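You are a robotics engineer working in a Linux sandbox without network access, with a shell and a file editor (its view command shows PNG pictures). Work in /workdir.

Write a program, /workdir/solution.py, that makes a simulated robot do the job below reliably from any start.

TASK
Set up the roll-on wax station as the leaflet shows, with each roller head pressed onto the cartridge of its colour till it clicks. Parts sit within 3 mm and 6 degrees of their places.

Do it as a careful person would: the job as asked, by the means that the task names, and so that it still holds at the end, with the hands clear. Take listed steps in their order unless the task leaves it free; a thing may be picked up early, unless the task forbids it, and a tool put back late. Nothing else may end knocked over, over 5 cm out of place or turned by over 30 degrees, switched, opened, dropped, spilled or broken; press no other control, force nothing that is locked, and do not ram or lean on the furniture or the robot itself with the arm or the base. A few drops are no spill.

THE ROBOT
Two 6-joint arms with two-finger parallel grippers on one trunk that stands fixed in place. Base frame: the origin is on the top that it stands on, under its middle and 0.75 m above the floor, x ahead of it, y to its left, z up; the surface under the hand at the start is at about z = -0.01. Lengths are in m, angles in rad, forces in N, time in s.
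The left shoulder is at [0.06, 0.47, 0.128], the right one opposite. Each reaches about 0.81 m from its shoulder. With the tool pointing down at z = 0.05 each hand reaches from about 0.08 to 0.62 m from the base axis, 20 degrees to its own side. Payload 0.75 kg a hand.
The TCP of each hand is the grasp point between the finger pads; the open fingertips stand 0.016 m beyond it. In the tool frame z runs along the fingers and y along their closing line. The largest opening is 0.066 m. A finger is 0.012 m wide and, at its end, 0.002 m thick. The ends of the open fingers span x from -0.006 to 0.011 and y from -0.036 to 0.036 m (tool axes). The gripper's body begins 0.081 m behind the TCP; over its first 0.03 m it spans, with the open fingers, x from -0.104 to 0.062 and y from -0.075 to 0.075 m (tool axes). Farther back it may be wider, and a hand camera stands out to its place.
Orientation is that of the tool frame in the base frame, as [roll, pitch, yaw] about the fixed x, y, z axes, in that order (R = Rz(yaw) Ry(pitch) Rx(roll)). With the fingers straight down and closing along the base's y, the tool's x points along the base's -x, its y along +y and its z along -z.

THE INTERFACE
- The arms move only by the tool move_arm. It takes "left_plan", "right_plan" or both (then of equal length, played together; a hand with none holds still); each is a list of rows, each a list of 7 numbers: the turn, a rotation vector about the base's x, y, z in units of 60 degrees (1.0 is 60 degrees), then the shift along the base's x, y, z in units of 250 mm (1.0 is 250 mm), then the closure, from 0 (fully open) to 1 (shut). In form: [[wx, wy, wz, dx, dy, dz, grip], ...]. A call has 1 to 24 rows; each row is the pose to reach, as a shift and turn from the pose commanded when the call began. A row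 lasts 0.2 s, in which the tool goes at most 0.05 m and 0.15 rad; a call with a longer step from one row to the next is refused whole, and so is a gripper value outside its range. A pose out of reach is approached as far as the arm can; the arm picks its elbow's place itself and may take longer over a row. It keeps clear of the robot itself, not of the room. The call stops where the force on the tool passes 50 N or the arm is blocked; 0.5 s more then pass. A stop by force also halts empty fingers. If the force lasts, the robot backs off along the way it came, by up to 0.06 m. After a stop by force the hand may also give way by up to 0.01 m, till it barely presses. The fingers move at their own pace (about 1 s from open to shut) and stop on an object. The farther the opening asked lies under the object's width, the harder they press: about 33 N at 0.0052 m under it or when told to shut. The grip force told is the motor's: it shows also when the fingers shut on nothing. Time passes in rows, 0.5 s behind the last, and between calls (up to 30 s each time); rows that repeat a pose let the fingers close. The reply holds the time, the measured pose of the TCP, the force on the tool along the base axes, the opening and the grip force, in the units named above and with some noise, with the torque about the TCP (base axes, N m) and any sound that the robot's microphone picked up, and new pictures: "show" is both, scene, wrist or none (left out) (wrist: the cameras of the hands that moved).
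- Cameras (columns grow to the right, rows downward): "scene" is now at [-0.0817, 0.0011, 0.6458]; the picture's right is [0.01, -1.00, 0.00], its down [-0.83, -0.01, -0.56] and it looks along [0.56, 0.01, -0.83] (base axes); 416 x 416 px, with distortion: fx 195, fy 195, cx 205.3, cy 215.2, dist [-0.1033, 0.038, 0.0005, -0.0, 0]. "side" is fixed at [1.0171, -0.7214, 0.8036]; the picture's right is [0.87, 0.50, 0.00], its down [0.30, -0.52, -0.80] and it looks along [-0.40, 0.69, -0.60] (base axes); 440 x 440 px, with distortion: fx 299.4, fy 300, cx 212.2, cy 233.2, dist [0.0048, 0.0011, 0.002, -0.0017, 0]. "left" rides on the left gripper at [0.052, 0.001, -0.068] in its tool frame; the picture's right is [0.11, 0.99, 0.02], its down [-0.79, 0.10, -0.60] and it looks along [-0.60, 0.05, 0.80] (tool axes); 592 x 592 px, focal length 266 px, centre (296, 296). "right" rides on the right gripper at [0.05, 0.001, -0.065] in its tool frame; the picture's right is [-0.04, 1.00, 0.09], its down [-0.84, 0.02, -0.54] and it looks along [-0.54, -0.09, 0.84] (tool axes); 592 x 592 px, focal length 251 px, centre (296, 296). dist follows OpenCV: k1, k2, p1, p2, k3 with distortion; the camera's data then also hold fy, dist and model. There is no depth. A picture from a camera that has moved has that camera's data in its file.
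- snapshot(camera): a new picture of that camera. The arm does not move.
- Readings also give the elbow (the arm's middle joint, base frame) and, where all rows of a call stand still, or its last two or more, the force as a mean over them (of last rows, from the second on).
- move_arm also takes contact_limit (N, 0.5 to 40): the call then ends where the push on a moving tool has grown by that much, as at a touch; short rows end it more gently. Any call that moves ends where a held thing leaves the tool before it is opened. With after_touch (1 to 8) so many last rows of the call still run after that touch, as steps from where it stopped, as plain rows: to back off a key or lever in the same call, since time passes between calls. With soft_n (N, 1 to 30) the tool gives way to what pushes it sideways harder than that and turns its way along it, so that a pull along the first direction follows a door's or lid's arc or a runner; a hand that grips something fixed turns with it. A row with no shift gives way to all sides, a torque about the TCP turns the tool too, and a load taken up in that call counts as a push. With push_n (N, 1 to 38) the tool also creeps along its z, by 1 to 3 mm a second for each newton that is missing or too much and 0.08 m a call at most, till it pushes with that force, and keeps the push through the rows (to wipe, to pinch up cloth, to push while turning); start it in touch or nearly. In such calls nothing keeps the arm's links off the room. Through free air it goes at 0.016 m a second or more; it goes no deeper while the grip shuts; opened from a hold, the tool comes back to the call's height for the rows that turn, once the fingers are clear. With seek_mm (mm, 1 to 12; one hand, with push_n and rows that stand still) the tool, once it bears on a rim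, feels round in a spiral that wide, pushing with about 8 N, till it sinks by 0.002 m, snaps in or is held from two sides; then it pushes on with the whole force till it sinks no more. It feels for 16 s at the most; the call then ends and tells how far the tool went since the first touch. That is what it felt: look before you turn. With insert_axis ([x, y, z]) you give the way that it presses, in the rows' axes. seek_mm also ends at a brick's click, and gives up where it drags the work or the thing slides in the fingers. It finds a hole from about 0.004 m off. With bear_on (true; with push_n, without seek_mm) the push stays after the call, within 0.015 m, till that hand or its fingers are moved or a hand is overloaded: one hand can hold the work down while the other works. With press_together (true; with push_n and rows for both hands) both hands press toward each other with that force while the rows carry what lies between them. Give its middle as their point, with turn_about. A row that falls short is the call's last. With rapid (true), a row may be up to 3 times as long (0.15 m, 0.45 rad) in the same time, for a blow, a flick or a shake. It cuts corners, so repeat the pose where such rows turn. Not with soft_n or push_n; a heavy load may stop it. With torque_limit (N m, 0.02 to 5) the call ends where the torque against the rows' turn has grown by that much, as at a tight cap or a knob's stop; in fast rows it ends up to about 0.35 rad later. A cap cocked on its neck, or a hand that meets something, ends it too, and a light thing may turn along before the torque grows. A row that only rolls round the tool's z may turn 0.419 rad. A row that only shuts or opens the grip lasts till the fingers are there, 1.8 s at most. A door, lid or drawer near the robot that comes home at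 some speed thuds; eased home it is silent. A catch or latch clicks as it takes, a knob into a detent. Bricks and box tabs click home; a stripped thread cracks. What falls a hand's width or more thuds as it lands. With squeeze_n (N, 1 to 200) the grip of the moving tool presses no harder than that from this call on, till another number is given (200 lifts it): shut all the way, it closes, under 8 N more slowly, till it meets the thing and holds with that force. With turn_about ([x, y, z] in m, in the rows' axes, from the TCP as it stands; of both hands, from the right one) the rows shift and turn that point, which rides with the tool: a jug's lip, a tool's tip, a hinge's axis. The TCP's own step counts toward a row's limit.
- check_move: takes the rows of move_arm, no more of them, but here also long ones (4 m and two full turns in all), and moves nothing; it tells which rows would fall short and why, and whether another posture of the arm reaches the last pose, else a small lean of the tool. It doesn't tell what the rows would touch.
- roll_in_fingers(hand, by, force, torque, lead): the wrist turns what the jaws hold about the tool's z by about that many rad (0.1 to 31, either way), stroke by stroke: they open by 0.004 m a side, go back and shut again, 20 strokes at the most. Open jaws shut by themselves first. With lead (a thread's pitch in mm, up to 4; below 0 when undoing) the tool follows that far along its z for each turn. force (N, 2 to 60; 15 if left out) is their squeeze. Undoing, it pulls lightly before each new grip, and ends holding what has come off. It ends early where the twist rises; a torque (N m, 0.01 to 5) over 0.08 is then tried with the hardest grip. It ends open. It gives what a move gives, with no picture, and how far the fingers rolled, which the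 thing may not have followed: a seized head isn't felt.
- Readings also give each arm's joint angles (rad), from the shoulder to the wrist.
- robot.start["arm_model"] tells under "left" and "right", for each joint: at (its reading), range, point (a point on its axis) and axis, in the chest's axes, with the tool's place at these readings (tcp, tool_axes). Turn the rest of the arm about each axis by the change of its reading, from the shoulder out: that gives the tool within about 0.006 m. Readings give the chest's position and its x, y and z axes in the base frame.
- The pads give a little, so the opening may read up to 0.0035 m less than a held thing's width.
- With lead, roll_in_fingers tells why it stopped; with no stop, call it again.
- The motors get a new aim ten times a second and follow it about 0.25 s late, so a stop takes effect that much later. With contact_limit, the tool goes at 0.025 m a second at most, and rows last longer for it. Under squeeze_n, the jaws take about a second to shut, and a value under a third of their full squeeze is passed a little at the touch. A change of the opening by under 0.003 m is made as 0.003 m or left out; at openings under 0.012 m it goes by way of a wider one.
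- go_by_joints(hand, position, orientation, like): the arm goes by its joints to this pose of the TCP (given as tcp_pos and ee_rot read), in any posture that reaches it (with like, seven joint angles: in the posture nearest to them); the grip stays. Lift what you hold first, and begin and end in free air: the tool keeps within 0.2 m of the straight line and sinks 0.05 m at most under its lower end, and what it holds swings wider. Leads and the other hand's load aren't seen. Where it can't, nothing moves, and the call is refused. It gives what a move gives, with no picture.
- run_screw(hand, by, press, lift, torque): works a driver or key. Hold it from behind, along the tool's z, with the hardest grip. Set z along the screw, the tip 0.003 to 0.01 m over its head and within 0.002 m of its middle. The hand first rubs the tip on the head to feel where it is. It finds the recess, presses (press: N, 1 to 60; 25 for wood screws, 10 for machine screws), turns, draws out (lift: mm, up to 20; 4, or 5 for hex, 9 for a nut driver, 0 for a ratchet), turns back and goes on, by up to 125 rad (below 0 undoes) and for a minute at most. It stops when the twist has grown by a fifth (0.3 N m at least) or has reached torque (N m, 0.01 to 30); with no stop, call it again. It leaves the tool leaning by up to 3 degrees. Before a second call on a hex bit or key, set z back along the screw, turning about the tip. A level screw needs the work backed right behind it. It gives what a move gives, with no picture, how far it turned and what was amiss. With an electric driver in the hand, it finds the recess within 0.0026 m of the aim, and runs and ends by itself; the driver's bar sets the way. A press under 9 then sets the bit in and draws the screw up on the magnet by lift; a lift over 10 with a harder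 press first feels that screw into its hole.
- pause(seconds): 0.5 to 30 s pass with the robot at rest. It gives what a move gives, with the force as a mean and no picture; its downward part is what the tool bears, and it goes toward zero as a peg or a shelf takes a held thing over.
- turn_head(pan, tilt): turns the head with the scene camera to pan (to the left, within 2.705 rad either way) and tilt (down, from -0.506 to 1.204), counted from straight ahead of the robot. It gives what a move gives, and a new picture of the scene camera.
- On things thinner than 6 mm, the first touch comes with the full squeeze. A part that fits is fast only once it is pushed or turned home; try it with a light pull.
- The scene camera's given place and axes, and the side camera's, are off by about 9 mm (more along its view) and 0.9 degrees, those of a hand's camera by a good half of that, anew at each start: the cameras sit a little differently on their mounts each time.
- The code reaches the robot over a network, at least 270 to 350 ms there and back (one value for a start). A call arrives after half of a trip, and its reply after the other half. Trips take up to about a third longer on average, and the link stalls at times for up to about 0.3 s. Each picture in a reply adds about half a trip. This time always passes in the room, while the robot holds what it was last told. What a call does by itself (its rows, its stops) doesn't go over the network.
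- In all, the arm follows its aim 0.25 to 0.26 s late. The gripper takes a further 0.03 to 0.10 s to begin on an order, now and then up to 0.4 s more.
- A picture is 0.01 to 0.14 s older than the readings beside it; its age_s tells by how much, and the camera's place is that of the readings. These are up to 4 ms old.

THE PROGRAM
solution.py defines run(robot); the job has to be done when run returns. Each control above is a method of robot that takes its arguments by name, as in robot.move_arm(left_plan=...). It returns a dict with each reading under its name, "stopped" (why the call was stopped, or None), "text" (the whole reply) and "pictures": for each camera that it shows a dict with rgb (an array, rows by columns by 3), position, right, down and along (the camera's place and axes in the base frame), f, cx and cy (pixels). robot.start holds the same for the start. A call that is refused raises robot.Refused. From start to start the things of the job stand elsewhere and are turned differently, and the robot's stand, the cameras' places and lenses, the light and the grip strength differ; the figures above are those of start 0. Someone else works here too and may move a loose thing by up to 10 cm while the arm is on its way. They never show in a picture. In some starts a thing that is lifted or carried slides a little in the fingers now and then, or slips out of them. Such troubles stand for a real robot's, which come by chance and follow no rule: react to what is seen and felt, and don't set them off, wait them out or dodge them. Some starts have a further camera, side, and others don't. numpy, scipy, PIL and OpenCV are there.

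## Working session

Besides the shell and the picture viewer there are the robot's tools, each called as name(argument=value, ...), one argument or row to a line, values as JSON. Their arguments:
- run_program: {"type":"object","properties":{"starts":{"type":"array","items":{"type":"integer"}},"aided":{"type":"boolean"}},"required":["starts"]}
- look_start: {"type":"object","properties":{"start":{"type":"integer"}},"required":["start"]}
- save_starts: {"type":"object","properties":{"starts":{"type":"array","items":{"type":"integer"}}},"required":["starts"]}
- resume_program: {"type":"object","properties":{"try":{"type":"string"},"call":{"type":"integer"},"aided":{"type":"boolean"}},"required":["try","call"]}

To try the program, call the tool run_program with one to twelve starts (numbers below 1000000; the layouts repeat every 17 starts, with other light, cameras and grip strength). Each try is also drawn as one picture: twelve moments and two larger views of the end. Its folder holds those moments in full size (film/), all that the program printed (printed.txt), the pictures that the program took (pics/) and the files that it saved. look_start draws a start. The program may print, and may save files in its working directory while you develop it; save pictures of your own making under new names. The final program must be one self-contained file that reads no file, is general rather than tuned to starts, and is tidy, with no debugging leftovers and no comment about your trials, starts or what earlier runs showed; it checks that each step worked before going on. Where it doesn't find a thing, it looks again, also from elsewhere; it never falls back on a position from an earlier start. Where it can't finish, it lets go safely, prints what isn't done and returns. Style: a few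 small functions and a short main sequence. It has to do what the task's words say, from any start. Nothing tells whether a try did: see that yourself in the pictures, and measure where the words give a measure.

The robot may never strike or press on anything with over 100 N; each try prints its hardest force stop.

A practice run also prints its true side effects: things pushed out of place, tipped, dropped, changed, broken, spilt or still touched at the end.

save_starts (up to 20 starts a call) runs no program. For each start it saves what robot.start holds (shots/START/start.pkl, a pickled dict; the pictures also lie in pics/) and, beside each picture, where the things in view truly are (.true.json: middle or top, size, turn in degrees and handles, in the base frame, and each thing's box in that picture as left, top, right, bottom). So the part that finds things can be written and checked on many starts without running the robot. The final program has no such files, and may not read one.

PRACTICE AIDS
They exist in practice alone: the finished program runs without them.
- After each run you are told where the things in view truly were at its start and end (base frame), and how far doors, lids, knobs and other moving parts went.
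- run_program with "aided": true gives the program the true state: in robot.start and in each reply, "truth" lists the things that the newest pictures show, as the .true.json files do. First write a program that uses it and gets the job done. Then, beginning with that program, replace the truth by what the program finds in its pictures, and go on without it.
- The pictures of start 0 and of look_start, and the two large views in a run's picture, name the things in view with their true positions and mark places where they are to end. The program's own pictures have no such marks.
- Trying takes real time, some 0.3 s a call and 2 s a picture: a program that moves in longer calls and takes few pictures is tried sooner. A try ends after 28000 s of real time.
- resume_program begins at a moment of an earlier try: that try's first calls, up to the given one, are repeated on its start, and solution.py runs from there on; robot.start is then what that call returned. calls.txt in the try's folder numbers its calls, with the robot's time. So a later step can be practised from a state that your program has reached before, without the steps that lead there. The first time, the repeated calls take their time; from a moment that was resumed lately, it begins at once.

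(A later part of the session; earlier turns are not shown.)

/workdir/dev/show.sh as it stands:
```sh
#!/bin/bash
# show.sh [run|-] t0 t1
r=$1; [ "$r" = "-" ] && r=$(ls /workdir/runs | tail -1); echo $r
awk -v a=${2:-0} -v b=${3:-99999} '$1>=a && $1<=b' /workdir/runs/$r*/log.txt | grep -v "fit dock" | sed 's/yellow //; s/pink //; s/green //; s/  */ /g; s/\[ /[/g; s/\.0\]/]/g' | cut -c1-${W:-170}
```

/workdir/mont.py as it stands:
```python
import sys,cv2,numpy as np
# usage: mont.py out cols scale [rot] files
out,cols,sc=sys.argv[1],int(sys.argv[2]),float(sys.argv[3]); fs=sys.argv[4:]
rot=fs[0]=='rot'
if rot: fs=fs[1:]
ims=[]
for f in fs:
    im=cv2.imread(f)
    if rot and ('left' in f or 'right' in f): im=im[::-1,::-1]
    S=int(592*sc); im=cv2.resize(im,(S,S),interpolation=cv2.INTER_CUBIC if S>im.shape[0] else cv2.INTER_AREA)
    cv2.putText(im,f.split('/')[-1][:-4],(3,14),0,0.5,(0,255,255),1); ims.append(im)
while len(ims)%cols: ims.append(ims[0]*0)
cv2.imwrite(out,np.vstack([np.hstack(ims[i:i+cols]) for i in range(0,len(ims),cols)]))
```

```bash
cd /workdir && cat dev/devsol.py; cat dev/lib.py; cat dev/build.py; ls runs/035_start55 | head -50
```

```text
import sys,traceback; sys.path.insert(0,'/workdir/dev')
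import lib
def run(robot):
    try: lib.run(robot)
    except Exception: lib.LIMIT[:]=99,1e9;lib.LOG('CRASH',traceback.format_exc(-3) if 'dev limit' not in traceback.format_exc(0) else 'dev limit');print('dev abort')
import glob as _g, sys, pickle, time, copy
sys.path.insert(0,'/workdir/dev')
for _f in sorted(_g.glob('/workdir/src/*.py')): exec(compile(open(_f).read(),_f,'exec'))
np.set_printoptions(precision=2,suppress=True,linewidth=200)
U=np.array([MM]*3+[DEG]*3)
Arm.__getstate__=lambda s:{k:({a:b for a,b in v.items() if a!='pictures'} if k=='reply' else v) for k,v in s.__dict__.items() if k!='robot'}
def dump(o,f): pickle.dump(o,open(f,'wb'))
def load(f): return pickle.load(open(f,'rb'))
import os
MOCK=[];LIMIT=[7,2400];PICS=[];CLOCK=[None]
def LOG(*a,pic=None):
    t=max(x.reply['time'] for x in CLOCK[0]) if CLOCK[0] else 0
    if str(a[0]).startswith('TROUBLE'): LIMIT[0]-=1
    if LIMIT[0]<0 or t>LIMIT[1]: LIMIT[:]=99,1e9;raise RuntimeError(f'dev limit {a}')
    if pic and not MOCK: PICS.append(0);a+=(f'#{len(PICS)-1}',);os.makedirs('ov',exist_ok=True);cv2.imwrite(f'ov/{len(PICS)-1}.jpg',overlay(*pic))
    with np.printoptions(precision=2,suppress=True,linewidth=300,formatter={'float_kind':lambda x:f'{x:.2f}'.rstrip('0').rstrip('.') if abs(x)<1 else f'{x:.1f}'}):
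        print(f'{t:.0f}',*a,file=open('log.txt','a'))
def cached(robot):
    s=int(os.getcwd().split('start')[1].split('_')[0]);sc=load(sorted(_g.glob(f'/workdir/runs/*_start{s}/scene.pkl'))[0]);CLOCK[0]=sc.arms;fix(sc)
    for a in sc.arms: e=a.errors;a.__init__(robot,a.side);a.errors=e;a.jump(station(a,PARK))
    return s,sc
def overlay(view,part,pose,k=2):
    im=cv2.resize(view.rgb[...,::-1],None,fx=k,fy=k,interpolation=cv2.INTER_CUBIC)
    for a in (view.pixels(outline(part.shape,pose,[view],[])[1])+.5)*k-.5: cv2.circle(im,tuple((a*16).astype(int)),20,(0,0,255),-1,cv2.LINE_AA,4)
    return im
def FOOT(arm,part,T): f=shift(-part.shape.middle);return difference(np.eye(4),inv(T@f)@arm.load()@f)/U
def HEARD(arm):
    x=[l for l in arm.reply['text'].split('\n') if l and not l.startswith(('time','left_','right_','chest','head pan')) and 'joints allow' not in l]
    if x: LOG('HEARD',*x)
def STIFF(arm):
    if arm.held.kind!='head' or MOCK: return ()
    q=arm.angles();F=chain(q);tau=torques(F,F[5,:3,3],arm.read('wrist_force'))+F[range(6),:3,AXES]@arm.read('moment')
    d=solve_joints(inv(shift(SHOULDERS[arm.side]))@arm.aim)-q-lag(q,np.zeros(6));return ('|',-tau[1:5],(d*STIFFNESS)[1:5])
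def KEEP(n,scene,views,*more):
    if not MOCK: scene.volume=None;dump((scene,views,*more),f'{n}_{max(a.reply["time"] for a in scene.arms):.0f}.pkl')
def fix(sc):
    sc.stale=False
    for p in sc.parts+[sc.dock]: p.last_seen=p.holder=p.place=None;p.setbacks=[];p.fitted=p.pressed=False;p.fitting=FITTINGS.get(p.kind)
MOUNTS=[]
def STATE(scene,steps):
    if not MOCK: scene.volume=None;os.makedirs('st',exist_ok=True);dump((scene,steps),f'st/{max(a.reply["time"] for a in scene.arms):.1f}.pkl')
TRUTH=[None]
_ask=Arm.ask
def ask(s,c,**k):
    r=_ask(s,c,**k)
    if c=='snapshot': TRUTH[0]=r.get('truth')
    return r
Arm.ask=ask
def INHAND(scene,arm,view):
    if MOCK: return
    extra=view is None;view=view or View(arm);os.makedirs('ih',exist_ok=True);n=len(os.listdir('ih'));v=copy.copy(view);v.arm=None
    dump(dict(view=v,name=arm.held.name,kind=arm.held.kind,colour=arm.held.colour,shape=arm.held.shape,scale=arm.held.scale,in_hand=arm.in_hand,solids=scene.opaque(arm.held),truth=TRUTH[0],extra=extra,where=sys._getframe(1+(not extra)).f_code.co_name,t=arm.reply['time'],width=arm.width),f'ih/{n:03d}.pkl')

def _ss(s,d): s.__dict__.update(d);s.__dict__.setdefault('contrast',2 if len(s.blocks)==1 and .45<s.size[1]/s.size[2]<.6 else 6)
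Shape.__setstate__=_ss
def ANNOUNCE(part,move,direct):
    T=part.pose if move.target is None else move.target
    LOG("=====", part.name, move.arm.side, "direct" if direct else f"relay {'RESCUE' if move.target is None else ''}{T[:2, 3]} lean {np.arccos(T[2, 2]) / DEG:.0f}", f"cost {move.cost:.1f} width {move.grip.width:.3f} tilt", np.arccos(-np.array([part.pose, T])[:, 2, :3] @ move.grip.tool[:3, 2]) / DEG)
def upgrade(sc):
    for p in sc.parts+[sc.dock]: p.fitting=FITTINGS.get(p.kind);p.__dict__.setdefault('pressed',False)
    for a in sc.arms: a.__dict__.setdefault('camera',np.array([.051,0,-.067]))
Grip.__new__.__defaults__=(0,)
def TRACE(e):
    import traceback
    return e if isinstance(e,Trouble) else 'UNEXPECTED '+traceback.format_exc(-3)
def upgrade(sc):
    for p in sc.parts+[sc.dock]: p.fitting=FITTINGS.get(p.kind);p.__dict__.setdefault('pressed',False)
    for a in sc.arms:
        a.droop=0
        if getattr(a,'camera',None) is None: a.camera=np.array([.051,0,-.067])
    sc.fixtures = ROBOT + sc.racks + [sc.leaflet] + [apply(sc.table, c) for c in BEYOND_TABLE]
def cached(robot):
    s=int(os.getcwd().split('start')[1].split('_')[0]);sc,steps=load(min(_g.glob(sorted(_g.glob(f'/workdir/runs/*_start{s}/survey.pkl'))[-1][:-10]+'st/*'),key=lambda f:float(f.split('/')[-1][:-4])));CLOCK[0]=sc.arms;upgrade(sc)
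    for a in sc.arms: k=a.errors,a.mounts,a.camera;a.__init__(robot,a.side);a.errors,a.mounts,a.camera=k;a.jump(station(a,PARK))
    return sc,steps
def resumed(robot,run):
    s=int(os.getcwd().split('start')[1].split('_')[0]);sc,steps=load(min(_g.glob(f'/workdir/runs/{run}_start{s}/st/*'),key=lambda f:abs(float(f.split('/')[-1][:-4])-robot.start['time'])));CLOCK[0]=sc.arms;upgrade(sc)
    for a in sc.arms: a.robot=robot;a.reply=robot.start
    return sc,steps

def JOINTS(arm): return (arm.joints(arm.tool())-arm.goal)/DEG,arm.heading,arm.bias/DEG
_up=upgrade
def upgrade(sc):
    _up(sc)
    for p in sc.parts+[sc.dock]:
        m=HEAD_OF[p.colour] if p.kind=='head' else p.kind;p.shape,p.close_up=Shape(m,p.scale,p.colour),Shape(m,p.scale,p.colour,7)
def JOINTS(arm): return ' '.join(str(np.round(x,2)) for x in ((arm.joints(arm.tool())-arm.goal)/DEG,arm.heading,arm.bias/DEG))
import glob
s=''.join(l for f in sorted(glob.glob('/workdir/src/*.py')) for l in open(f) if not l.rstrip().endswith('#DEV'))
compile(s,'s','exec');open('/workdir/solution.py','w').write(s);print(len(s.split('\n')),'lines, longest',max(map(len,s.split('\n'))))
calls.txt
film
film.png
ih
log.txt
near_777.pkl
near_857.pkl
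ov
pics
place_235.pkl
place_322.pkl
place_392.pkl
place_457.pkl
place_560.pkl
place_686.pkl
place_728.pkl
printed.txt
scene.pkl
solution.py
st
survey.pkl
table_1011.pkl
```

```bash
cd /workdir && W=150 dev/show.sh 035_start55 457 730
```

```text
035_start55
457 fit warmer [-0.12 0.33 1.0 -0.04 0.07 0.48] 0.92 0.92 [50.4 55.0 56] #35
457 IN PLACE warmer [-0.17 0.3 1.0 -0.04 0.07 0.48] 0.92
457 ===== cartridge right direct cost 3.5 width 0.023 tilt [30.1 29.9]
474 fit cartridge [0.16 -0.05 -0.14 0.03 -0.05 -0.1] 0.88 0.88 [57] #36
474 fit cartridge [0.16 -0.02 0.14 0.05 -0.04 0.08] 0.90 0.90 [87.0 57] #37
479 at grip [0.25 -0.41 0.01 -0.09 0.02 0.22]
480 gripped 0.0226 0.0232 33.0 [0.35 -0.7 -0.49 -0.13 -0.02 0.05]
483 hand cartridge [-0.15 0.13 0.11 -0.16 -0.07 0.22] 0.77 0.77 81 #38
493 hand cartridge [0.08 0.3 0.11 0.23 0.13 -0.12] 0.78 0.78 81 #39
493 track warmer [0 -0.2 0.03 0.01 -0 0.13] [10.5] [11] #41
496 over [1.4 -0.57 0.05 -0.11 -0.48 0.02] [0.06 0.15 0.16 -0.21 0.13 0.07] [1. -1. 1. 1. -1. -1.] [0. 0. 0. 0. 0. 0.]
500 settled [1.2 1.1 2.5 -0.05 -0.02 -0.04] [-0.19 -0.05 0.17 0.1 -0.03 -0.17] [-1. 0.59 -0.22 1. 1. -1. ] [0. -0.07 -0.04 0.01 -0.01 0.04]
502 down [0.94 0.86 -2.7 0.18 0.34 -0.06] [-0.16 -0.51 0.32 0.12 -0.15 -0.17] [-1. -1. 1. 1. -1. -1.] [0. -0.07 -0.04 0.01 -0.01 0.04]
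502 hand cartridge [0.02 0.07 0.07 -0.05 -0.21 -0.07] 0.74 0.74 81 #42
502 TAP cartridge 0 [0 0] [0.94 0.86 -2.7 0.18 0.34 -0.06] [2.1 4.8 2.8] droop 0.0 0.0226 32.2
504 hand cartridge [0.02 0.09 0.24 0.03 -0.68 -0.11] 0.79 0.79 81 #43
504 track warmer [0.06 -0.59 0.02 0.02 0 0.09] [12.7] [17] #45
507 over [0.03 -0.07 0.06 0.03 -0.13 0.09] [0.04 0.04 0.46 -0.04 -0.37 -0.18] [1. 1. 1. -1. 0.14 1. ] [0. -0.07 -0.04 0.01 -0.01 0.04]
508 settled [0.37 -0.42 3.1 0.04 -0.14 0.08] [0.06 0.01 -0.09 -0.11 0.18 0.02] [-0.66 -0.62 -1. 0.66 1. 1. ] [-0.01 -0.08 -0.15 0.02 0.09 0.08]
510 down [0.76 1.2 -2.8 0.21 0.22 -0.01] [-0.14 -0.29 -0.06 0.01 0.09 -0.12] [-0.99 -1. 1. 1. -1. -1. ] [-0.01 -0.08 -0.15 0.02 0.09 0.08]
510 hand cartridge [0.04 0.06 -0.08 -0.03 0.01 -0.13] 0.77 0.77 81 #46
510 TAP cartridge 1 [-0 0] [0.76 1.2 -2.8 0.21 0.22 -0.01] [3.3 5.5 2.9] droop 0.0 0.0226 32.7
513 push 3 [-0.12 1.4 75.4 0.05 0.37 -0.15] [0.8 2.1 6.8] [0 0]
513 hand cartridge [0.02 0.06 -0.04 -0 -0 -0.12] 0.74 0.74 81 #47
515 push 3 [-0.16 1.4 73.7 0.08 0.55 -0.23] [2.6 5.5 5.9] [0 0]
515 hand cartridge [0.01 0.05 -0.01 -0.01 -0.05 -0.12] 0.75 0.75 81 #48
518 push 7 [0.41 0.35 69.7 -0.28 0.07 0] [0.2 2.6 6.5] [0 0]
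518 hand cartridge [-0.01 0.11 -0.04 0.1 -0.05 -0.19] 0.76 0.76 81 #49
520 push 7 [0.62 -0.11 66.4 -0.15 0.26 -0.01] [1.8 6.0 7.2] [0 0]
520 hand cartridge [-0.04 0.08 -0.02 0.1 -0.13 -0.17] 0.77 0.77 81 #50
523 push 11 [3.1 -0.99 53.3 -0.57 -0.77 0.01] [0.1 3.9 8.1] [0.09 0.16]
523 hand cartridge [-0.38 -0 -0.13 0.16 -0.37 -0.28] 0.74 0.74 81 #51
527 push 9 [2.5 -1.3 30.9 -0.5 -0.47 0.29] [1.9 5.7 8.3] [0.24 0.72]
527 hand cartridge [-0.35 0.02 -0.21 0.1 -0.34 -0.26] 0.68 0.68 121 #52
531 push 8 [2.5 -1.5 7.4 -0.84 -0.65 0.36] [0.2 0.5 8.1] [0.45 1.3]
531 hand cartridge [-0.3 0.02 -0.31 -0.01 -0.45 -0.18] 0.63 0.63 161 #53
534 push 7 [0.36 -0.77 1.2 -0.63 -0.18 -0.05] [1.0 -0.8 12.8] [0.44 1.7]
536 push 11 [0.1 -0.62 1.1 -0.44 -0.05 0.13] [-0.9 1.1 14.3] [0.44 1.7]
537 push 15 [0.4 -0.67 1.1 -0.44 -0.16 0.13] [0.5 1.8 17.3] [0.44 1.7]
539 push 19 [0.5 -0.69 1.1 -0.44 -0.16 0.13] [0 1.7 19.5] [0.44 1.7]
560 track warmer [0.6 -0.16 0.51 -0.01 0.01 -0.22] [30.0 21.6 30.6] [31.0 26.0 34] #55
560 fit cartridge [-0.5 0.85 0.61 -3.9 0.48 0.19] 0.82 0.82 [31.0 47.0 52.6] #56
560 IN PLACE cartridge [-0.94 -2.8 0.74 -3.9 0.48 0.19] 0.82
560 TROUBLE cartridge it has not come home in its place
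567 ===== cartridge left direct cost 4.2 width 0.023 tilt [6.5 6.2]
587 fit cartridge [0.22 0.02 0.05 0 0.01 -0.18] 0.80 0.80 [33] #57
587 fit cartridge [0 -0.02 0.02 -0 0 -0.05] 0.77 0.77 [16.0 32] #58
591 at grip [0.52 0.16 0.96 0.11 -0.2 0.21]
592 gripped 0.023 0.0232 32.8 [-0.44 0.16 -0.95 -0.03 0.01 0.22]
595 hand cartridge [-13.3 0.5 12.1 0.3 -0.8 0.03] 0.58 0.60 241 #59
604 hand cartridge [5.2 0.39 3.5 0.27 -14.1 0.12] 0.55 0.61 161 #60
604 track warmer [0.09 0.12 0.01 -0.01 0 0.03] [6.5] [35] #62
609 over [-0.7 -0.31 0.44 -0.22 0.16 0.03] [0.09 -0.04 0.58 -0.16 -0.31 0. ] [-1. 1. -1. 1. 1. -1.] [0. 0. 0. 0. 0. 0.]
613 settled [-0.93 -0.85 2.2 -0.22 0.29 -0.01] [0.01 0.16 -0.1 -0.09 0.29 0.02] [-0.46 -0.22 -1. -1. 1. 0.35] [-0.04 -0.04 -0.13 0.03 0.08 -0.01]
615 down [0.8 -0.04 -9.0 -0.25 0.39 -0.05] [0.02 0.77 -0.68 -0.07 0.36 0.08] [-0.41 -1. 1. -1. -1. -1. ] [-0.04 -0.04 -0.13 0.03 0.08 -0.01]
615 hand cartridge [0.7 0.16 0.8 -0.34 -4.0 0.41] 0.68 0.69 121 #63
615 TAP cartridge 0 [0 0] [7.3 0.54 -8.9 0.04 -3.6 -0.54] [4.1 -7.6 0.3] droop 0.0 0.0228 32.5
618 hand cartridge [0.06 0.04 -0.09 -0.05 0.12 0.04] 0.71 0.71 81 #64
618 track warmer [0.5 -0.01 0.01 -0 0.02 0.02] [10.4] [15] #66
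620 over [0.75 0.74 2.3 0.07 0.12 -0.02] [-0.02 0.48 -0.7 0.14 0.29 0.07] [-1. -1. 1. -1. -1. -1.] [-0.04 -0.04 -0.13 0.03 0.08 -0.01]
624 settled [-0.41 -0.34 2.2 -0.05 0.11 -0.02] [-0.02 -0.07 0.31 -0.01 -0.12 -0.01] [0.25 -0.78 1. -1. 1. -0.83] [-0.03 -0.24 0.06 -0.01 0.08 0.01]
626 down [-0.61 -1.0 -8.3 -0.32 0.47 -0.13] [-0.01 0.5 -0.37 -0.1 0.41 0.13] [0.31 -1. 1. -1. -1. -1. ] [-0.03 -0.24 0.06 -0.01 0.08 0.01]
626 hand cartridge [0.04 0.09 -0.04 -0.03 -0.14 0.07] 0.78 0.78 81 #67
626 TAP cartridge 1 [-0 0] [-0.61 -1.0 -8.3 -0.32 0.47 -0.13] [4.8 -8.6 0.6] droop 0.0 0.0228 33.8
629 push 3 [0.36 -1.1 63.1 -0.42 0.41 0.11] [4.2 -8.2 -0.1] [0 0]
629 hand cartridge [0.08 0.06 -0.08 -0.03 -0.05 0.03] 0.77 0.77 81 #68
633 push 3 [-0.58 -0.96 38.6 -0.37 0.55 0.02] [3.9 -8.0 -0.7] [0.25 0.34]
633 hand cartridge [0.11 0.11 -0.15 -0.05 -0.16 0.06] 0.76 0.76 81 #69
636 push 3 [-0.15 -1.5 14.0 -0.38 0.41 -0.1] [3.2 -6.7 -0.4] [0.25 0.34]
636 hand cartridge [0.07 0.11 -0.03 -0.09 -0.08 0.06] 0.78 0.78 81 #70
640 push 3 [2.7 -0.61 8.3 0.15 -1.2 0.02] [0.5 -2.5 7.5] [0.39 0.47]
640 hand cartridge [-0.41 0.22 0.23 -0.07 0.31 -0.03] 0.71 0.71 81 #71
642 push 7 [4.4 1.9 8.0 0.56 -1.5 0.02] [2.3 -5.7 16.2] [0.56 0.55]
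644 push 11 [4.2 1.8 7.3 0.43 -1.1 -0.12] [0.5 -2.4 10.5] [0.25 1]
646 push 12 [4.3 1.7 7.3 0.44 -1.3 -0.03] [3.6 -8.0 13.5] [-0.22 1.8]
647 push 16 [4.3 1.4 7.6 0.56 -1.5 -0.15] [5.0 -7.2 22.7] [-0.58 2.5]
649 push 20 [4.5 1.3 7.6 0.56 -1.5 -0.15] [4.2 -7.5 22.3] [-0.69 2.8]
650 push 24 [5.9 2.7 7.1 0.8 -1.8 -0.34] [3.2 -6.1 26.2] [-0.78 3.4]
652 push 26 [5.7 2.1 7.4 0.87 -2.1 -0.42] [5.8 -9.8 21.1] [-1.4 4.4]
654 push 30 [5.6 2.1 7.4 0.87 -2.1 -0.42] [3.6 -6.2 29] [-1.5 4.8]
655 push 34 [8.2 3.0 6.4 1.1 -2.6 -0.53] [5.7 -9.4 34.9] [-1.7 5.2]
657 push 36 [8.2 2.7 6.7 1.1 -2.8 -0.63] [7.6 -13.1 31.3] [-2.2 6.6]
658 push 37 [7.9 2.4 7.0 1.3 -3.2 -0.66] [7.4 -14.4 32.6] [-2.6 7.8]
660 push 41 [7.9 2.3 7.0 1.3 -3.2 -0.66] [5.0 -9.5 36.5] [-2.6 8.4]
662 push 45 [8.4 1.8 5.0 1.2 -3.2 -0.74] [3.4 -5.8 39] [-2.6 8.9]
662 hand cartridge [-2.6 1.0 1.6 -0.03 -3.8 -0.48] 0.57 0.65 161 #72
665 hand cartridge [0.04 0.01 -0.02 -0.07 -0.06 0] 0.74 0.74 81 #73
665 PUSHED 4.211716564333521 7.313862580270606
686 track warmer [0.2 0.57 0.02 -0.03 0 -0.14] [21.8 7.0 14.1] [43.0 42.0 47] #75
686 fit cartridge [-1.3 -0.79 11.2 0.73 -1.1 4] 0.18 0.23 [48.0 62.0 71.4] #76
686 IN PLACE cartridge [-0.25 -0.08 11.2 0.73 -1.1 4] 0.23
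686 TROUBLE cartridge it has not come home in its place
708 track warmer [-0.07 -0.04 -0.06 0.01 0 -0.04] [13.8 13.5 19.6] [44.0 68.0 68] #78
708 TROUBLE table the warmer is no longer in its place
728 fit warmer [28.7 0.26 7.3 -0.01 24.4 0.83] 0.21 0.39 [59.0 55.0 73] #80
728 IN PLACE warmer [8.7 0.1 11.6 -0.01 24.4 0.83] 0.39
```

```bash
cd /workdir && grep -h "IN PLACE" runs/035_*/log.txt runs/028_*/log.txt | sed 's/  */ /g; s/\[ /[/g' | awk '{k=$4; if($5=="cartridge"||$5=="head")k=$5; print k, $0}' | sort -s -k1,1 | cut -d' ' -f2- | sed 's/IN PLACE //' | grep "cartridge\|head" | cut -c1-90; ls runs/*/place_*.pkl | wc -l; du -sh runs; df -h . | tail -1
```

```text
505 yellow cartridge [0.45 0.29 0.31 0.01 0.04 0.16] 0.81
583 pink cartridge [-1.3 -0.01 51.7 0.45 -1.8 0.14] 0.69
661 pink cartridge [0.88 -0.86 4.3 -1.7 -2.0 -1.3] 0.63
720 pink cartridge [0.18 -0.36 0.25 -0.01 0.03 -0.8] 0.48
751 pink cartridge [0.08 -0.12 1.3 0.04 -0.05 0.14] 0.79
977 green cartridge [0.07 1 0.9 -0.01 -0.01 0.22] 0.83
524 yellow cartridge [0.45 0.24 26.2 -1.2 0.44 0.32] 0.79
599 yellow cartridge [0.03 0.24 0.52 -0.03 -0.02 0.03] 0.75
694 pink cartridge [0 0.11 36.1 -0.6 0.66 -0.84] 0.78
769 pink cartridge [0.19 0.06 1.4 -0.06 -0.04 0.07] 0.84
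980 green cartridge [0.53 -0.44 65.4 0.83 0.49 -0.04] 0.79
1051 green cartridge [0.01 -0.14 0.17 0.03 -0.07 -1.0] 0.72
546 yellow cartridge [0.27 0.66 0.66 0.03 -0.07 0.26] 0.77
654 pink cartridge [0.45 -0.24 0.57 -0.1 0.02 -0.03] 0.7
762 green cartridge [-0.66 -0.68 0.96 -2.8 1.1 1.2] 0.76
518 yellow cartridge [-0.1 -0.08 1.1 -0.04 -0.01 -0.12] 0.77
611 pink cartridge [0.11 0.35 0.32 0.03 -0.04 -0.57] 0.82
698 green cartridge [0.46 0.63 0.36 -0.08 0.01 0.06] 0.8
560 yellow cartridge [-0.94 -2.8 0.74 -3.9 0.48 0.19] 0.82
686 yellow cartridge [-0.25 -0.08 11.2 0.73 -1.1 4.0] 0.23
550 yellow cartridge [0.22 -0.12 1.1 -0.07 0 0.3] 0.84
680 pink cartridge [0.31 0.23 0.77 -0.02 0 0.27] 0.76
921 green cartridge [-0.22 0.28 0.04 0.15 0.02 -0.34] 0.75
531 yellow cartridge [1.0 0.21 74.8 -0.01 1.9 -0.87] 0.62
590 yellow cartridge [0.03 -0.56 1.3 0.03 -0.03 -0.41] 0.36
609 yellow cartridge [-0.58 1.7 13.3 0.16 -2.4 -0.14] 0.4
672 yellow cartridge [-0.18 -0.12 0.41 0.09 -0.01 0.13] 0.85
775 pink cartridge [0.04 0.12 1.3 -0.11 0 0.2] 0.72
868 green cartridge [0.03 0.01 0.09 -0.01 -0.04 0.57] 0.79
974 yellow cartridge [0.82 0.71 1.0 -0.01 0 -0.43] 0.84
1098 pink cartridge [0.48 -0.32 0.29 -0.03 -0.01 0.51] 0.8
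1175 green cartridge [-0.29 0.51 0.21 0.02 0.03 0.16] 0.82
778 yellow cartridge [-0.01 0.29 0.71 0.04 0.05 0.22] 0.84
870 pink cartridge [0.2 -0.24 0.74 -0.12 0.01 0.04] 0.74
957 green cartridge [-0.21 -0.41 0.36 -0.04 0.02 0.16] 0.85
661 yellow cartridge [0 -0.38 -0.16 0.05 -0.05 0.33] 0.79
739 pink cartridge [0.27 0.09 0.46 -0.05 -0.05 0.27] 0.7
826 green cartridge [0.04 0.22 0.3 0.05 0.03 0.14] 0.79
1195 yellow head [0.03 -0.46 0.24 0.05 -0 0.08] 0.72
1279 pink head [0.24 -0.31 1.4 -0.03 0.43 0.02] 0.75
1360 green head [-0.33 0.65 1.6 0.06 -0.11 0.04] 0.81
1140 yellow head [0.42 -0.01 0.96 -0.44 -0.19 0.19] 0.71
1238 pink head [0.02 -0.32 0.89 -0.09 -0.17 -0.57] 0.76
1329 green head [0.41 -0.52 0.92 -0.19 -0.07 0.22] 0.79
843 yellow head [0.21 -0.19 1.2 -0.1 -0.04 -0.03] 0.74
1030 pink head [0.38 -0.5 0.99 0.02 0.14 0.09] 0.76
1106 green head [-0.26 0.37 0.68 -0.06 -0.03 0.14] 0.79
792 yellow head [0.07 0.01 -0.06 -0.01 -0.23 0.28] 0.76
884 pink head [0.22 0.46 1.3 -0.02 -0.14 -0.51] 0.74
968 green head [0.19 0.1 0.82 0.01 -0.18 0.11] 0.82
1040 yellow head [0.21 -0.24 0.8 0.04 -0.13 -0] 0.68
1212 pink head [-0.13 -0.32 0.56 0.12 0.09 0.23] 0.69
1369 green head [-0.48 -0.35 1 -0.01 0.09 -0.63] 0.71
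955 yellow head [0.27 -0.55 0.64 -0.03 -0.04 0.52] 0.71
1064 pink head [0.85 -0.01 1.0 -0.02 0.04 -0.18] 0.68
1172 green head [-0.09 -0.39 0.63 -0.01 -0.08 -0.01] 0.68
1261 yellow head [0.15 -0.7 1.1 0.03 0.01 0.48] 0.78
1677 pink head [0.21 0.46 0.62 -0.05 0.05 -0.66] 0.74
1765 green head [-0.42 0.32 0.86 -0.06 0.04 -0.05] 0.81
1038 yellow head [-0.32 -0.31 0.34 -0.13 -0.17 0.13] 0.72
1329 pink head [-0.63 0.48 1.0 0.05 0.05 0.16] 0.75
1390 green head [0.01 -0.35 1.1 -0.03 0.19 -0.01] 0.71
1094 yellow head [-0.2 -0.33 0.88 -0.15 0.09 0.07] 0.74
1182 pink head [0.18 -0.45 0.71 -0.07 -0 -0.21] 0.76
1255 green head [0.14 -0.41 1.0 -0.17 0.05 -0.15] 0.76
228
9.8G	runs
/dev/vda        252G   12G   70G  15% /
```

```bash
cd /workdir && W=110 dev/show.sh 035_start52 470 505 | grep -v "over\|settled\|down"; W=110 dev/show.sh 035_start52 925 962 | grep -v "over\|settled\|down"; W=110 dev/show.sh 035_start51 540 565 | grep -v "over\|settled\|down"
```

```text
035_start52
472 hand cartridge [-0.02 0.03 0.09 0.02 -0.11 -0.04] 0.76 0.76 81 #43
472 TAP cartridge 0 [0 0] [0.32 -0.46 -3.7 -0.09 -0.21 -0.15] [4.1 6.7 1.4] droop 0.0 0.0224 21.9
475 push 3 [1.9 -0.2 77.1 -0.17 -0.74 -0.11] [-0.5 -1.4 7.6] [0 0]
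476 push 7 [0.23 0.57 77.1 0.05 -0.33 -0.11] [0.5 0.9 10.1] [0 0]
478 push 11 [-0.17 0.87 77.1 0.14 -0.21 -0.04] [3.0 2.6 15.7] [0 0]
480 push 15 [-0.67 1.1 77.0 0.23 -0.1 0.03] [3.0 3.7 18.3] [0.09 0.06]
482 push 19 [-4.1 3.3 74.9 0.53 0.6 0.28] [0 -1.1 18.8] [0.29 0.27]
482 hand cartridge [-1.2 0.06 0.68 0.58 -1 -0.79] 0.73 0.75 81 #44
484 push 19 [-3.5 3.1 71.9 0.84 1.0 0.57] [-1.4 -3.1 20.6] [1.5 2]
484 hand cartridge [-0.55 -0.26 -0.29 0.28 -0.32 -0.14] 0.71 0.71 81 #45
487 push 19 [-2.8 3.0 68.6 0.94 0.9 0.45] [0.9 -0.5 22.6] [2.3 2.8]
487 hand cartridge [-0.53 -0.23 -0.32 0.26 -0.33 -0.16] 0.72 0.72 81 #46
490 push 19 [-2.2 2.9 66.4 0.94 0.84 0.56] [1.3 0.1 22.5] [2.8 3.3]
490 hand cartridge [-2.2 -0.21 0.69 0.44 1.8 -0.18] 0.71 0.71 81 #47
493 push 23 [-3.4 3.3 60.0 1.2 1.1 0.52] [1.8 2.1 23.7] [3.2 3.5]
493 hand cartridge [-2.2 -0.12 0.94 0.61 1.0 -0.37] 0.71 0.72 81 #48
496 push 22 [-3.6 3.2 48.5 1.3 1.1 0.54] [1.4 2.4 23.7] [3.6 4]
496 hand cartridge [-3.1 -0.11 0.43 0.31 2.4 -0.34] 0.71 0.71 81 #49
500 push 22 [-3.3 2.5 25.7 1.3 1.1 0.47] [0.8 1.0 22.4] [3.9 4.6]
500 hand cartridge [-1.6 -0.11 -1.7 0.18 -2.6 -0.18] 0.59 0.65 121 #50
502 hand cartridge [-0.01 0.01 -0.04 0.08 -0.01 0.01] 0.71 0.71 81 #51
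502 PUSHED 27.86300861527222 1.7611114123637297
035_start52
925 at grip [0.36 -0.1 0.59 -0.01 -0.14 -0.03]
926 gripped 0.0221 0.023 21.8 [-0.04 0.11 0.49 0.08 0 -0.13]
929 hand cartridge [0.31 -0.03 0.08 0.14 -0.1 -0.09] 0.75 0.75 81 #96
933 hand cartridge [0.23 -0.18 0.14 -0.13 -0.05 0.01] 0.77 0.77 81 #97
933 track warmer [-0.52 -0.07 0.02 0 -0.02 -0.06] [10.1] [12] #99
943 hand cartridge [-0.06 -0.02 0.03 0 -0.08 0.02] 0.73 0.73 81 #100
943 TAP cartridge 0 [0 0] [0.63 1.4 -4.1 0.23 0.21 -0.37] [3.5 5.0 2.8] droop 0.0 0.0221 21.8
946 push 3 [-0.46 0.6 76.8 0.29 0.33 -0.04] [-1.3 -0.3 7.8] [0 0]
947 push 7 [-0.62 0.4 76.6 0.06 0.27 -0.07] [-2.5 -3.6 8.6] [0 0]
949 push 11 [-0.45 0.27 76.1 0.06 0.27 -0.07] [0.2 1.2 15] [0 0]
951 push 15 [0.43 -0.44 69.2 -0.39 -0.2 0.02] [-1.8 0.7 13.8] [0 0]
951 hand cartridge [0.02 -0.05 -0.05 -0.08 -0.13 0.06] 0.75 0.75 81 #101
954 push 14 [-0.16 0.39 65.3 0.56 0.68 -0.13] [0.2 0.3 17.4] [0 0]
954 hand cartridge [-2.5 0.07 1.9 -0.04 4.3 0.06] 0.68 0.69 121 #102
957 hand cartridge [0.09 0.03 -0.06 -0.1 -0.03 -0.07] 0.77 0.77 81 #103
957 PUSHED 64.05605479899764 3.550350752856048
035_start51
540 hand cartridge [-0.05 0.58 6.2 -0.2 2.4 0.1] 0.65 0.70 121 #53
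540 track warmer [-1.0 0.02 0 -0 -0.02 0.07] [26.5] [30] #55
547 hand cartridge [-0.04 0.1 0.02 -0.08 -0.23 -0.11] 0.77 0.77 81 #56
547 TAP cartridge 0 [0 0] [0.11 0.27 -5.4 0.02 0.1 -0.02] [2.6 -5.4 2.2] droop 0.0 0.0218 33.2
549 push 3 [-1.6 -0.8 74.2 0 0.68 0.13] [0.7 -0.7 11] [0 0]
551 push 7 [-0.22 0.05 73.8 0.11 0.39 0.02] [0.3 0.3 10.6] [0 0]
552 push 11 [2.7 1.1 69.3 0.49 -0.52 -0.15] [1.2 1.3 12.6] [0 0]
552 hand cartridge [-0.37 0.08 -0.2 -0.36 -0.57 -0.04] 0.77 0.77 81 #57
555 push 11 [1.1 0.2 61.9 0.17 -0.01 -0.03] [1.6 -1.7 15.6] [0.24 -0.61]
555 hand cartridge [-0.35 0.11 -0.26 -0.25 -0.43 -0.06] 0.81 0.81 41 #58
558 push 11 [0.41 -0.09 50.6 0.02 0.1 -0.01] [1.9 -0.2 16.8] [0.29 -0.81]
558 hand cartridge [-0.82 -0.11 -3.6 -0.18 -2.0 0.1] 0.67 0.68 121 #59
561 hand cartridge [0.07 0.03 -0.11 -0.06 0.28 0.01] 0.75 0.75 81 #60
561 PUSHED 54.615451437363575 1.617517437289213
```

```bash
cd /workdir && W=120 dev/show.sh 035_start56 1369 1700 | grep -v "over \[\|settled\|down \[" | head -90; grep "hand cover" runs/035_start56/log.txt | head -24 | sed 's/  */ /g' | cut -c1-90
```

```text
035_start56
1369 track warmer [-0.22 0.27 0.29 -0.02 -0.05 0.25] [43.5 33.0 35.4] [60.0 36.0 40] #150
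1369 track cartridge [0.08 0 0.03 0 -0 0.16] [11.6 3.7 7.9] [14.0 4.0 9] #151
1369 fit head [-0.45 -0.35 1 -0.01 0.09 -0.63] 0.71 0.71 [127.0 95.0 100] #152
1369 IN PLACE head [-0.48 -0.35 1 -0.01 0.09 -0.63] 0.71
1369 ===== cover right direct cost 1.6 width 0.029 tilt [12.3 12]
1392 at grip [-0.26 0.55 0.12 0.04 0 -0.1]
1394 gripped 0.0291 0.0288 15.2 [-0.26 0.55 0.12 0.04 0 -0.1]
1405 track warmer [-0.34 0.15 0.04 -0.01 -0.01 -0] [13.3] [16] #158
1415 TAP cover 0 [0 0] [-1.8 0.62 -1.5 0.25 0.46 -0.11] [1.8 -0.3 9.5] droop 0.0 0.0291 15.6
1416 track warmer [-0.28 0.17 0.04 -0.01 -0.02 0.06] [16.6] [17] #161
1424 TAP cover 1 [-0 0] [-2.0 -1.0 -1.3 0.04 0.35 0.3] [0.1 -0.6 5.2] droop 0.0 0.0291 15.7
1425 push 3 [-0.64 0.38 31.2 0.23 0.47 0.04] [1.0 -1.4 12.7] [0 0]
1427 push 5 [-0.4 -0.06 31.2 0.03 0.29 0.01] [-0.8 -3.4 7.3] [0 0]
1429 PUSHED 31.399565069016997 0.3544831957907137
1431 track warmer [-0.47 0.13 0.05 -0.01 -0.02 0.01] [16.3] [17] #165
1435 TAP cover 2 [0 -0] [-2.1 0.57 -1.7 0.31 0.52 0.34] [1.5 1.6 10] droop 0.0 0.0291 15.0
1437 track warmer [-0.46 0.24 0.05 -0.01 -0.02 0.09] [17.1] [18] #168
1444 TAP cover 3 [0 0] [-2.7 0.28 -1.7 0.01 0.57 0.21] [0.6 0.1 5.9] droop 0.0 0.0291 15.0
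1446 push 3 [-1.6 -0.44 30.8 0.03 0.81 -0.02] [0.6 -1.5 6.1] [0 0]
1447 push 5 [-1.4 -0.23 30.9 -0.08 0.52 0.11] [-1.4 -2.9 5.5] [0.04 -0.09]
1449 PUSHED 31.476677355527602 0.4013960221571248
1451 track warmer [-0.56 0.36 0.05 -0.01 -0.02 0.13] [14.4] [15] #172
1460 TAP cover 4 [-0.59 -0.1] [-3.8 0.16 -1.9 0.17 0.84 0.23] [0.5 0.5 9] droop 0.0 0.0291 16.1
1461 track warmer [-0.53 0.38 0.04 -0.01 -0.02 0.13] [13.6] [14] #175
1467 TAP cover 5 [0.72 -0.46] [-3.3 -0.24 -1.6 0.29 0.59 0.16] [1.7 1.5 8.9] droop 0.0 0.0291 15.4
1469 push 3 [-1.3 0.06 30.9 0.17 0.48 0.29] [-2.0 -3.6 7] [0 0]
1471 push 5 [-0.31 0.07 31.1 0.1 0.18 0.07] [-1.7 -3.9 6.4] [0 -0.01]
1472 PUSHED 31.35757290558043 0.4280646707165451
1475 track warmer [-0.51 0.34 0.05 -0.01 -0.02 0.13] [16.3] [17] #179
1483 TAP cover 6 [-0.27 1] [-1.2 1.3 -1.6 0.19 0.43 -0.11] [0.1 -0.2 6.2] droop 0.0 0.0291 15.5
1485 track warmer [-0.57 0.53 0.04 -0.02 -0.02 0.18] [15.3] [16] #182
1493 TAP cover 7 [-0.55 -1.1] [-3.3 0.03 -1.6 0.3 0.6 0.1] [-0.1 0.4 8.8] droop 0.0 0.0291 15.5
1495 push 3 [-0.82 -0.19 31.0 0.21 0.6 -0.1] [-1.5 -3.3 6] [0 0]
1497 push 5 [-1.1 -0.07 30.7 0.11 0.36 -0.02] [-2.8 -3.4 6.7] [0 0]
1498 PUSHED 31.121004950487503 0.3227246044024722
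1501 track warmer [-0.5 0.64 0.05 -0.02 -0.02 0.2] [16.1] [17] #186
1508 TAP cover 8 [1.3 0.46] [-1.0 1.0 -1.1 0.27 1.0 0.01] [-1.5 0.3 7.5] droop 0.0 0.0291 15.4
1509 track warmer [-0.56 0.57 0.04 -0.02 -0.02 0.21] [16.2] [17] #189
1515 TAP cover 9 [-1.4 0.56] [-4.6 1.1 -2.0 0.07 0.86 0.09] [0.2 1.1 9.3] droop 0.0 0.0291 15.4
1517 push 3 [-2.4 -0.24 30.5 0.09 0.98 0.03] [-1.8 -3.5 7.5] [0 0]
1519 push 5 [-2.2 -0.32 30.5 -0.02 0.86 0.05] [-1.7 -1.7 6.1] [0.08 -0.52]
1520 PUSHED 31.003099309897767 0.46012699355945375
1523 track warmer [-0.62 0.5 0.04 -0.01 -0.02 0.18] [12.4] [13] #193
1532 TAP cover 10 [0.67 -1.4] [-1.7 -0.89 -1.1 0.28 0.46 0.18] [0.9 0.4 8.1] droop 0.0 0.0291 15.8
1533 track warmer [-0.47 0.66 0.05 -0.02 -0.02 0.18] [15.7] [17] #196
1539 TAP cover 11 [0.51 1.6] [-1.5 1.7 -1.5 0.32 0.59 -0.04] [-0.6 0.7 11.1] droop 0.0 0.0291 15.5
1541 push 3 [-1.0 -1.0 30.9 0.25 0.53 -0.13] [-1.7 -1.7 12.9] [0 0]
1542 push 5 [-1.2 -0.92 30.9 0.14 0.41 -0.11] [-1.3 -2.3 6.8] [0.33 -0.15]
1544 PUSHED 31.22609390599262 0.3197119768996369
1546 track warmer [-0.63 0.63 0.04 -0.02 -0.02 0.23] [16] [17] #200
1555 TAP cover 12 [-1.6 -0.9] [-3.2 -0.85 -1.6 0.52 0.5 0.19] [0.1 -0.1 10.1] droop 0.0 0.0291 14.5
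1556 track warmer [-0.74 0.56 0.06 -0.02 -0.03 0.18] [12.5] [16] #203
1562 TAP cover 13 [1.9 -0.41] [-0.55 0.67 -1.4 0.25 0.76 -0.08] [1.7 1.0 6.7] droop 0.0 0.0291 15.9
1564 push 3 [-1.1 0.11 31.4 0.17 0.59 -0.24] [-2.3 -4.5 7.1] [0 0]
1565 push 5 [-1.7 -0.02 30.8 0.06 0.24 -0.05] [-2.5 -3.4 8.1] [0 0]
1567 push 5 [-1.3 -0.49 30.9 0.28 0.59 -0.09] [1.7 1.6 11.8] [-0.01 -0.45]
1569 push 5 [-1.3 -0.59 30.9 0.28 0.59 -0.09] [0.1 0.9 10.1] [0.09 -0.56]
1570 PUSHED 31.260888964404938 0.733532343196843
1573 track warmer [-0.53 0.54 0.05 -0.02 -0.02 0.17] [15.7] [17] #207
1581 TAP cover 14 [-1.1 1.6] [-3.1 2.5 -1.5 0.18 0.27 0.01] [-0.6 -1.6 10] droop 0.0 0.0291 15.1
1583 track warmer [-0.84 0.49 0.05 -0.01 -0.03 0.16] [10.6] [15] #210
1591 TAP cover 15 [-0.27 -2.1] [-2.7 -0.99 -1.6 0.29 0.46 0.03] [1.2 0.9 9.3] droop 0.0 0.0291 15.4
1593 push 3 [-0.47 0.18 31.1 0.36 0.35 -0.1] [-3.5 -4.8 8] [0 0]
1595 push 5 [-0.58 0.23 31.1 0.31 0.34 -0.09] [-0.9 -1.9 8.6] [0 0]
1596 PUSHED 31.174761877258867 0.4117562401550225
1599 track warmer [-0.64 0.54 0.04 -0.01 -0.02 0.18] [14.2] [16] #214
1606 TAP cover 16 [1.7 1.4] [-1.4 1.4 -1.1 0.27 0.56 0] [0.6 0.3 9.5] droop 0.0 0.0291 15.6
1608 track warmer [-0.67 0.62 0.04 -0.01 -0.02 0.21] [14] [16] #217
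1615 TAP cover 17 [-2.2 0.09] [-5.0 -0.02 -1.7 0.21 0.71 0.12] [-0.7 0.4 6] droop 0.0 0.0291 15.4
1616 push 3 [-1.2 -0.11 30.8 0.34 0.72 -0.01] [0.9 -1.2 8.6] [0 0]
1618 push 5 [-1.8 -0.1 30.6 0.14 0.53 -0.09] [-2.2 -2.1 7.9] [0 0]
1620 PUSHED 30.984521288831463 0.5971271496245756
1622 TROUBLE cover it does not go into its seat
1648 ===== cover right direct cost 2.4 width 0.029 tilt [23.7 24.1]
1663 at grip [-0.5 0.75 0.12 0.03 0.05 0.26]
1665 gripped 0.0291 0.0288 15.3 [0.51 0.49 0.27 -0.08 0.09 -0.08]
1673 track warmer [-0.42 0.53 0.06 -0.02 -0.02 0.09] [27.1] [28] #226
1683 TAP cover 0 [0 0] [2.6 0.68 -0.47 0.01 -0.94 -0.32] [0.6 1.0 9.4] droop 0.0 0.0291 15.6
1684 track warmer [-0.36 0.57 0.07 -0.02 -0.02 0.2] [28.2] [29] #229
1693 TAP cover 1 [-0 0] [-0.29 0.1 -4.9 -0.03 -0.22 -0.25] [-0.2 0.1 1.5] droop 0.0 0.0291 15.8
1695 push 3 [-0.87 1.0 20.7 0.4 0.29 -0.13] [-0.5 0.2 1] [0 0]
1697 push 3 [-1.1 1.9 11.8 0.29 0.12 0.14] [0.7 1.3 2.1] [0.07 0.06]
1698 push 3 [-0.83 2.0 2.1 0.56 0.19 0.33] [-0.3 0.7 1.9] [0.75 0.46]
1700 push 3 [0.47 1.3 0.21 0.46 -0.17 0.31] [-0.4 -0.9 6.1] [1.3 0.67]
1396 hand cover [-0.26 0.04 0.15 -0.12 0.51 -0.07] 0.87 0.87 41 #155
1405 hand cover [-1.7 0.36 2.0 -0.29 -0.81 -0.05] 0.71 0.73 81 #156
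1416 hand cover [0.03 0.11 0.03 0.02 -0.03 -0.01] 0.74 0.74 81 #159
1429 hand cover [-0.1 0.06 0.08 -0.14 -0.06 0.1] 0.81 0.81 41 #162
1431 hand cover [0 0.03 0.13 -0 -0.09 0.01] 0.78 0.78 81 #163
1437 hand cover [0.01 -0.05 -0 0.02 0.04 -0.01] 0.77 0.77 81 #166
1449 hand cover [-0.04 0.01 -0.03 0.05 -0.12 0.03] 0.78 0.78 81 #169
1451 hand cover [0.02 -0.05 -0.04 -0.06 -0.04 -0.06] 0.74 0.74 81 #170
1461 hand cover [-0.01 -0.04 -0.05 -0.18 -0.17 -0.05] 0.76 0.76 81 #173
1472 hand cover [0.11 -0.07 -0.05 -0 0.13 -0.08] 0.75 0.75 81 #176
1475 hand cover [-0.04 -0.01 -0.01 -0.02 -0.09 -0.05] 0.75 0.75 81 #177
1485 hand cover [0.03 0.02 0.08 -0.07 -0.06 -0] 0.75 0.75 81 #180
1498 hand cover [0.12 -0.02 -0.13 0 0.07 -0.05] 0.71 0.71 81 #183
1501 hand cover [-0.14 0.09 0.09 -0.12 -0.26 0.08] 0.78 0.78 81 #184
1509 hand cover [0.05 -0.07 0 0.03 -0.08 -0.07] 0.78 0.78 81 #187
1520 hand cover [-0.02 -0.04 0 -0.06 0.28 -0.05] 0.74 0.74 81 #190
1523 hand cover [-0.05 -0.01 -0.14 -0.06 -0.29 -0.06] 0.75 0.75 81 #191
1533 hand cover [-0.04 0.13 0.27 -0.15 -0.06 0.12] 0.78 0.78 81 #194
1544 hand cover [-0.01 -0.09 -0.05 0.01 0.02 -0.12] 0.73 0.73 81 #197
1546 hand cover [-0.02 -0.04 -0.03 -0.02 0.13 -0.06] 0.74 0.74 81 #198
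1556 hand cover [0.05 0.07 0.01 -0.08 -0.1 0.06] 0.82 0.82 41 #201
1570 hand cover [-0.03 -0.11 0.04 -0.02 -0.01 -0.07] 0.75 0.75 81 #204
1573 hand cover [0.03 0.09 -0.07 -0.09 0.02 0.04] 0.71 0.71 81 #205
1583 hand cover [0.01 -0.04 -0.08 0.08 -0.02 -0.03] 0.76 0.76 81 #208
```

```bash
cd /workdir && cat dev/mont.py; python3 dev/mont.py v/m.png 035_start56 155,156,162,170 800; W=150 dev/show.sh 035_start56 1405 1470 | grep  "over \[\|settled\|down \[" | cut -c1-60
```

```text
import sys,cv2,numpy as np
# mont.py out run ids [size] [crop x0,y0,x1,y1]
out,run,ids=sys.argv[1:4];S=int(sys.argv[4]) if len(sys.argv)>4 else 500
c=[int(v) for v in sys.argv[5].split(',')] if len(sys.argv)>5 else None
ims=[]
for i in ids.split(','):
    im=cv2.imread(f'/workdir/runs/{run}/ov/{i}.jpg')
    if c: im=im[c[1]:c[3],c[0]:c[2]]
    im=cv2.resize(im,(S,S*im.shape[0]//im.shape[1]),interpolation=cv2.INTER_AREA);cv2.putText(im,i,(4,18),0,.6,(0,0,255),2);ims.append(im)
n=min(len(ims),3 if len(ims)!=4 else 2)
while len(ims)%n: ims.append(0*ims[0])
cv2.imwrite(out,np.vstack([np.hstack(ims[i:i+n]) for i in range(0,len(ims),n)]))
1405 hand cover [-1.7 0.36 2.0 -0.29 -0.81 -0.05] 0.71 0.73 
1409 over [-0.68 -0.85 3.8 -0.07 -0.04 0.24] [0.13 0.05 -0.2
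1413 settled [0.53 -0.03 1.9 0.01 -0.26 -0.05] [0.08 0.09 0.
1415 down [-1.8 0.62 -1.5 0.25 0.46 -0.11] [0.04 -0.2 -0.55 
1416 hand cover [0.03 0.11 0.03 0.02 -0.03 -0.01] 0.74 0.74 
1419 over [0.24 1.1 3.2 0.22 -0.06 -0.31] [0.01 -0.01 -0.04 
1421 settled [0.03 -0.1 3.3 0.09 -0.01 -0.11] [0.07 -0.08 0.
1424 down [-2.0 -1.0 -1.3 0.04 0.35 0.3] [0.17 -0.17 -0.66 0
1429 hand cover [-0.1 0.06 0.08 -0.14 -0.06 0.1] 0.81 0.81 4
1431 hand cover [0 0.03 0.13 -0 -0.09 0.01] 0.78 0.78 81 #16
1433 over [0.24 -0.2 2.9 0.13 0.04 0.2] [0.03 -0.13 0.18 -0.
1433 settled [0.24 -0.2 2.9 0.13 0.04 0.2] [0.03 -0.13 0.18 
1435 down [-2.1 0.57 -1.7 0.31 0.52 0.34] [0.04 -0.19 -0.53 
1437 hand cover [0.01 -0.05 -0 0.02 0.04 -0.01] 0.77 0.77 81
1439 over [0.76 -0.25 1.2 -0.06 -0.12 0.17] [-0.04 0.02 0.3 
1442 settled [-0.23 -0.43 3.2 -0.04 -0.01 0.03] [0.06 0.01 -
1444 down [-2.7 0.28 -1.7 0.01 0.57 0.21] [-0.03 -0.03 -0.71
1449 hand cover [-0.04 0.01 -0.03 0.05 -0.12 0.03] 0.78 0.78
1451 hand cover [0.02 -0.05 -0.04 -0.06 -0.04 -0.06] 0.74 0.
1454 over [-0.85 0.75 2.8 0.13 0.14 -0.17] [0.02 0.05 0. -0.
1458 settled [0.68 -0.22 2.8 -0.04 -0.27 0.09] [0.05 0.07 -0
1460 down [-3.2 0.26 -1.9 0.17 0.84 0.23] [-0.02 -0.19 -0.44
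1461 hand cover [-0.01 -0.04 -0.05 -0.18 -0.17 -0.05] 0.76 0
1464 over [0.82 0.67 3.4 -0.13 -0.01 -0.16] [-0.22 0.02 -0.0
1465 settled [0.27 -0.48 3.0 -0.07 -0.01 0.07] [-0.01 -0.05 
1467 down [-4.1 0.22 -1.6 0.29 0.59 0.16] [0.26 -0.01 -0.75 
```

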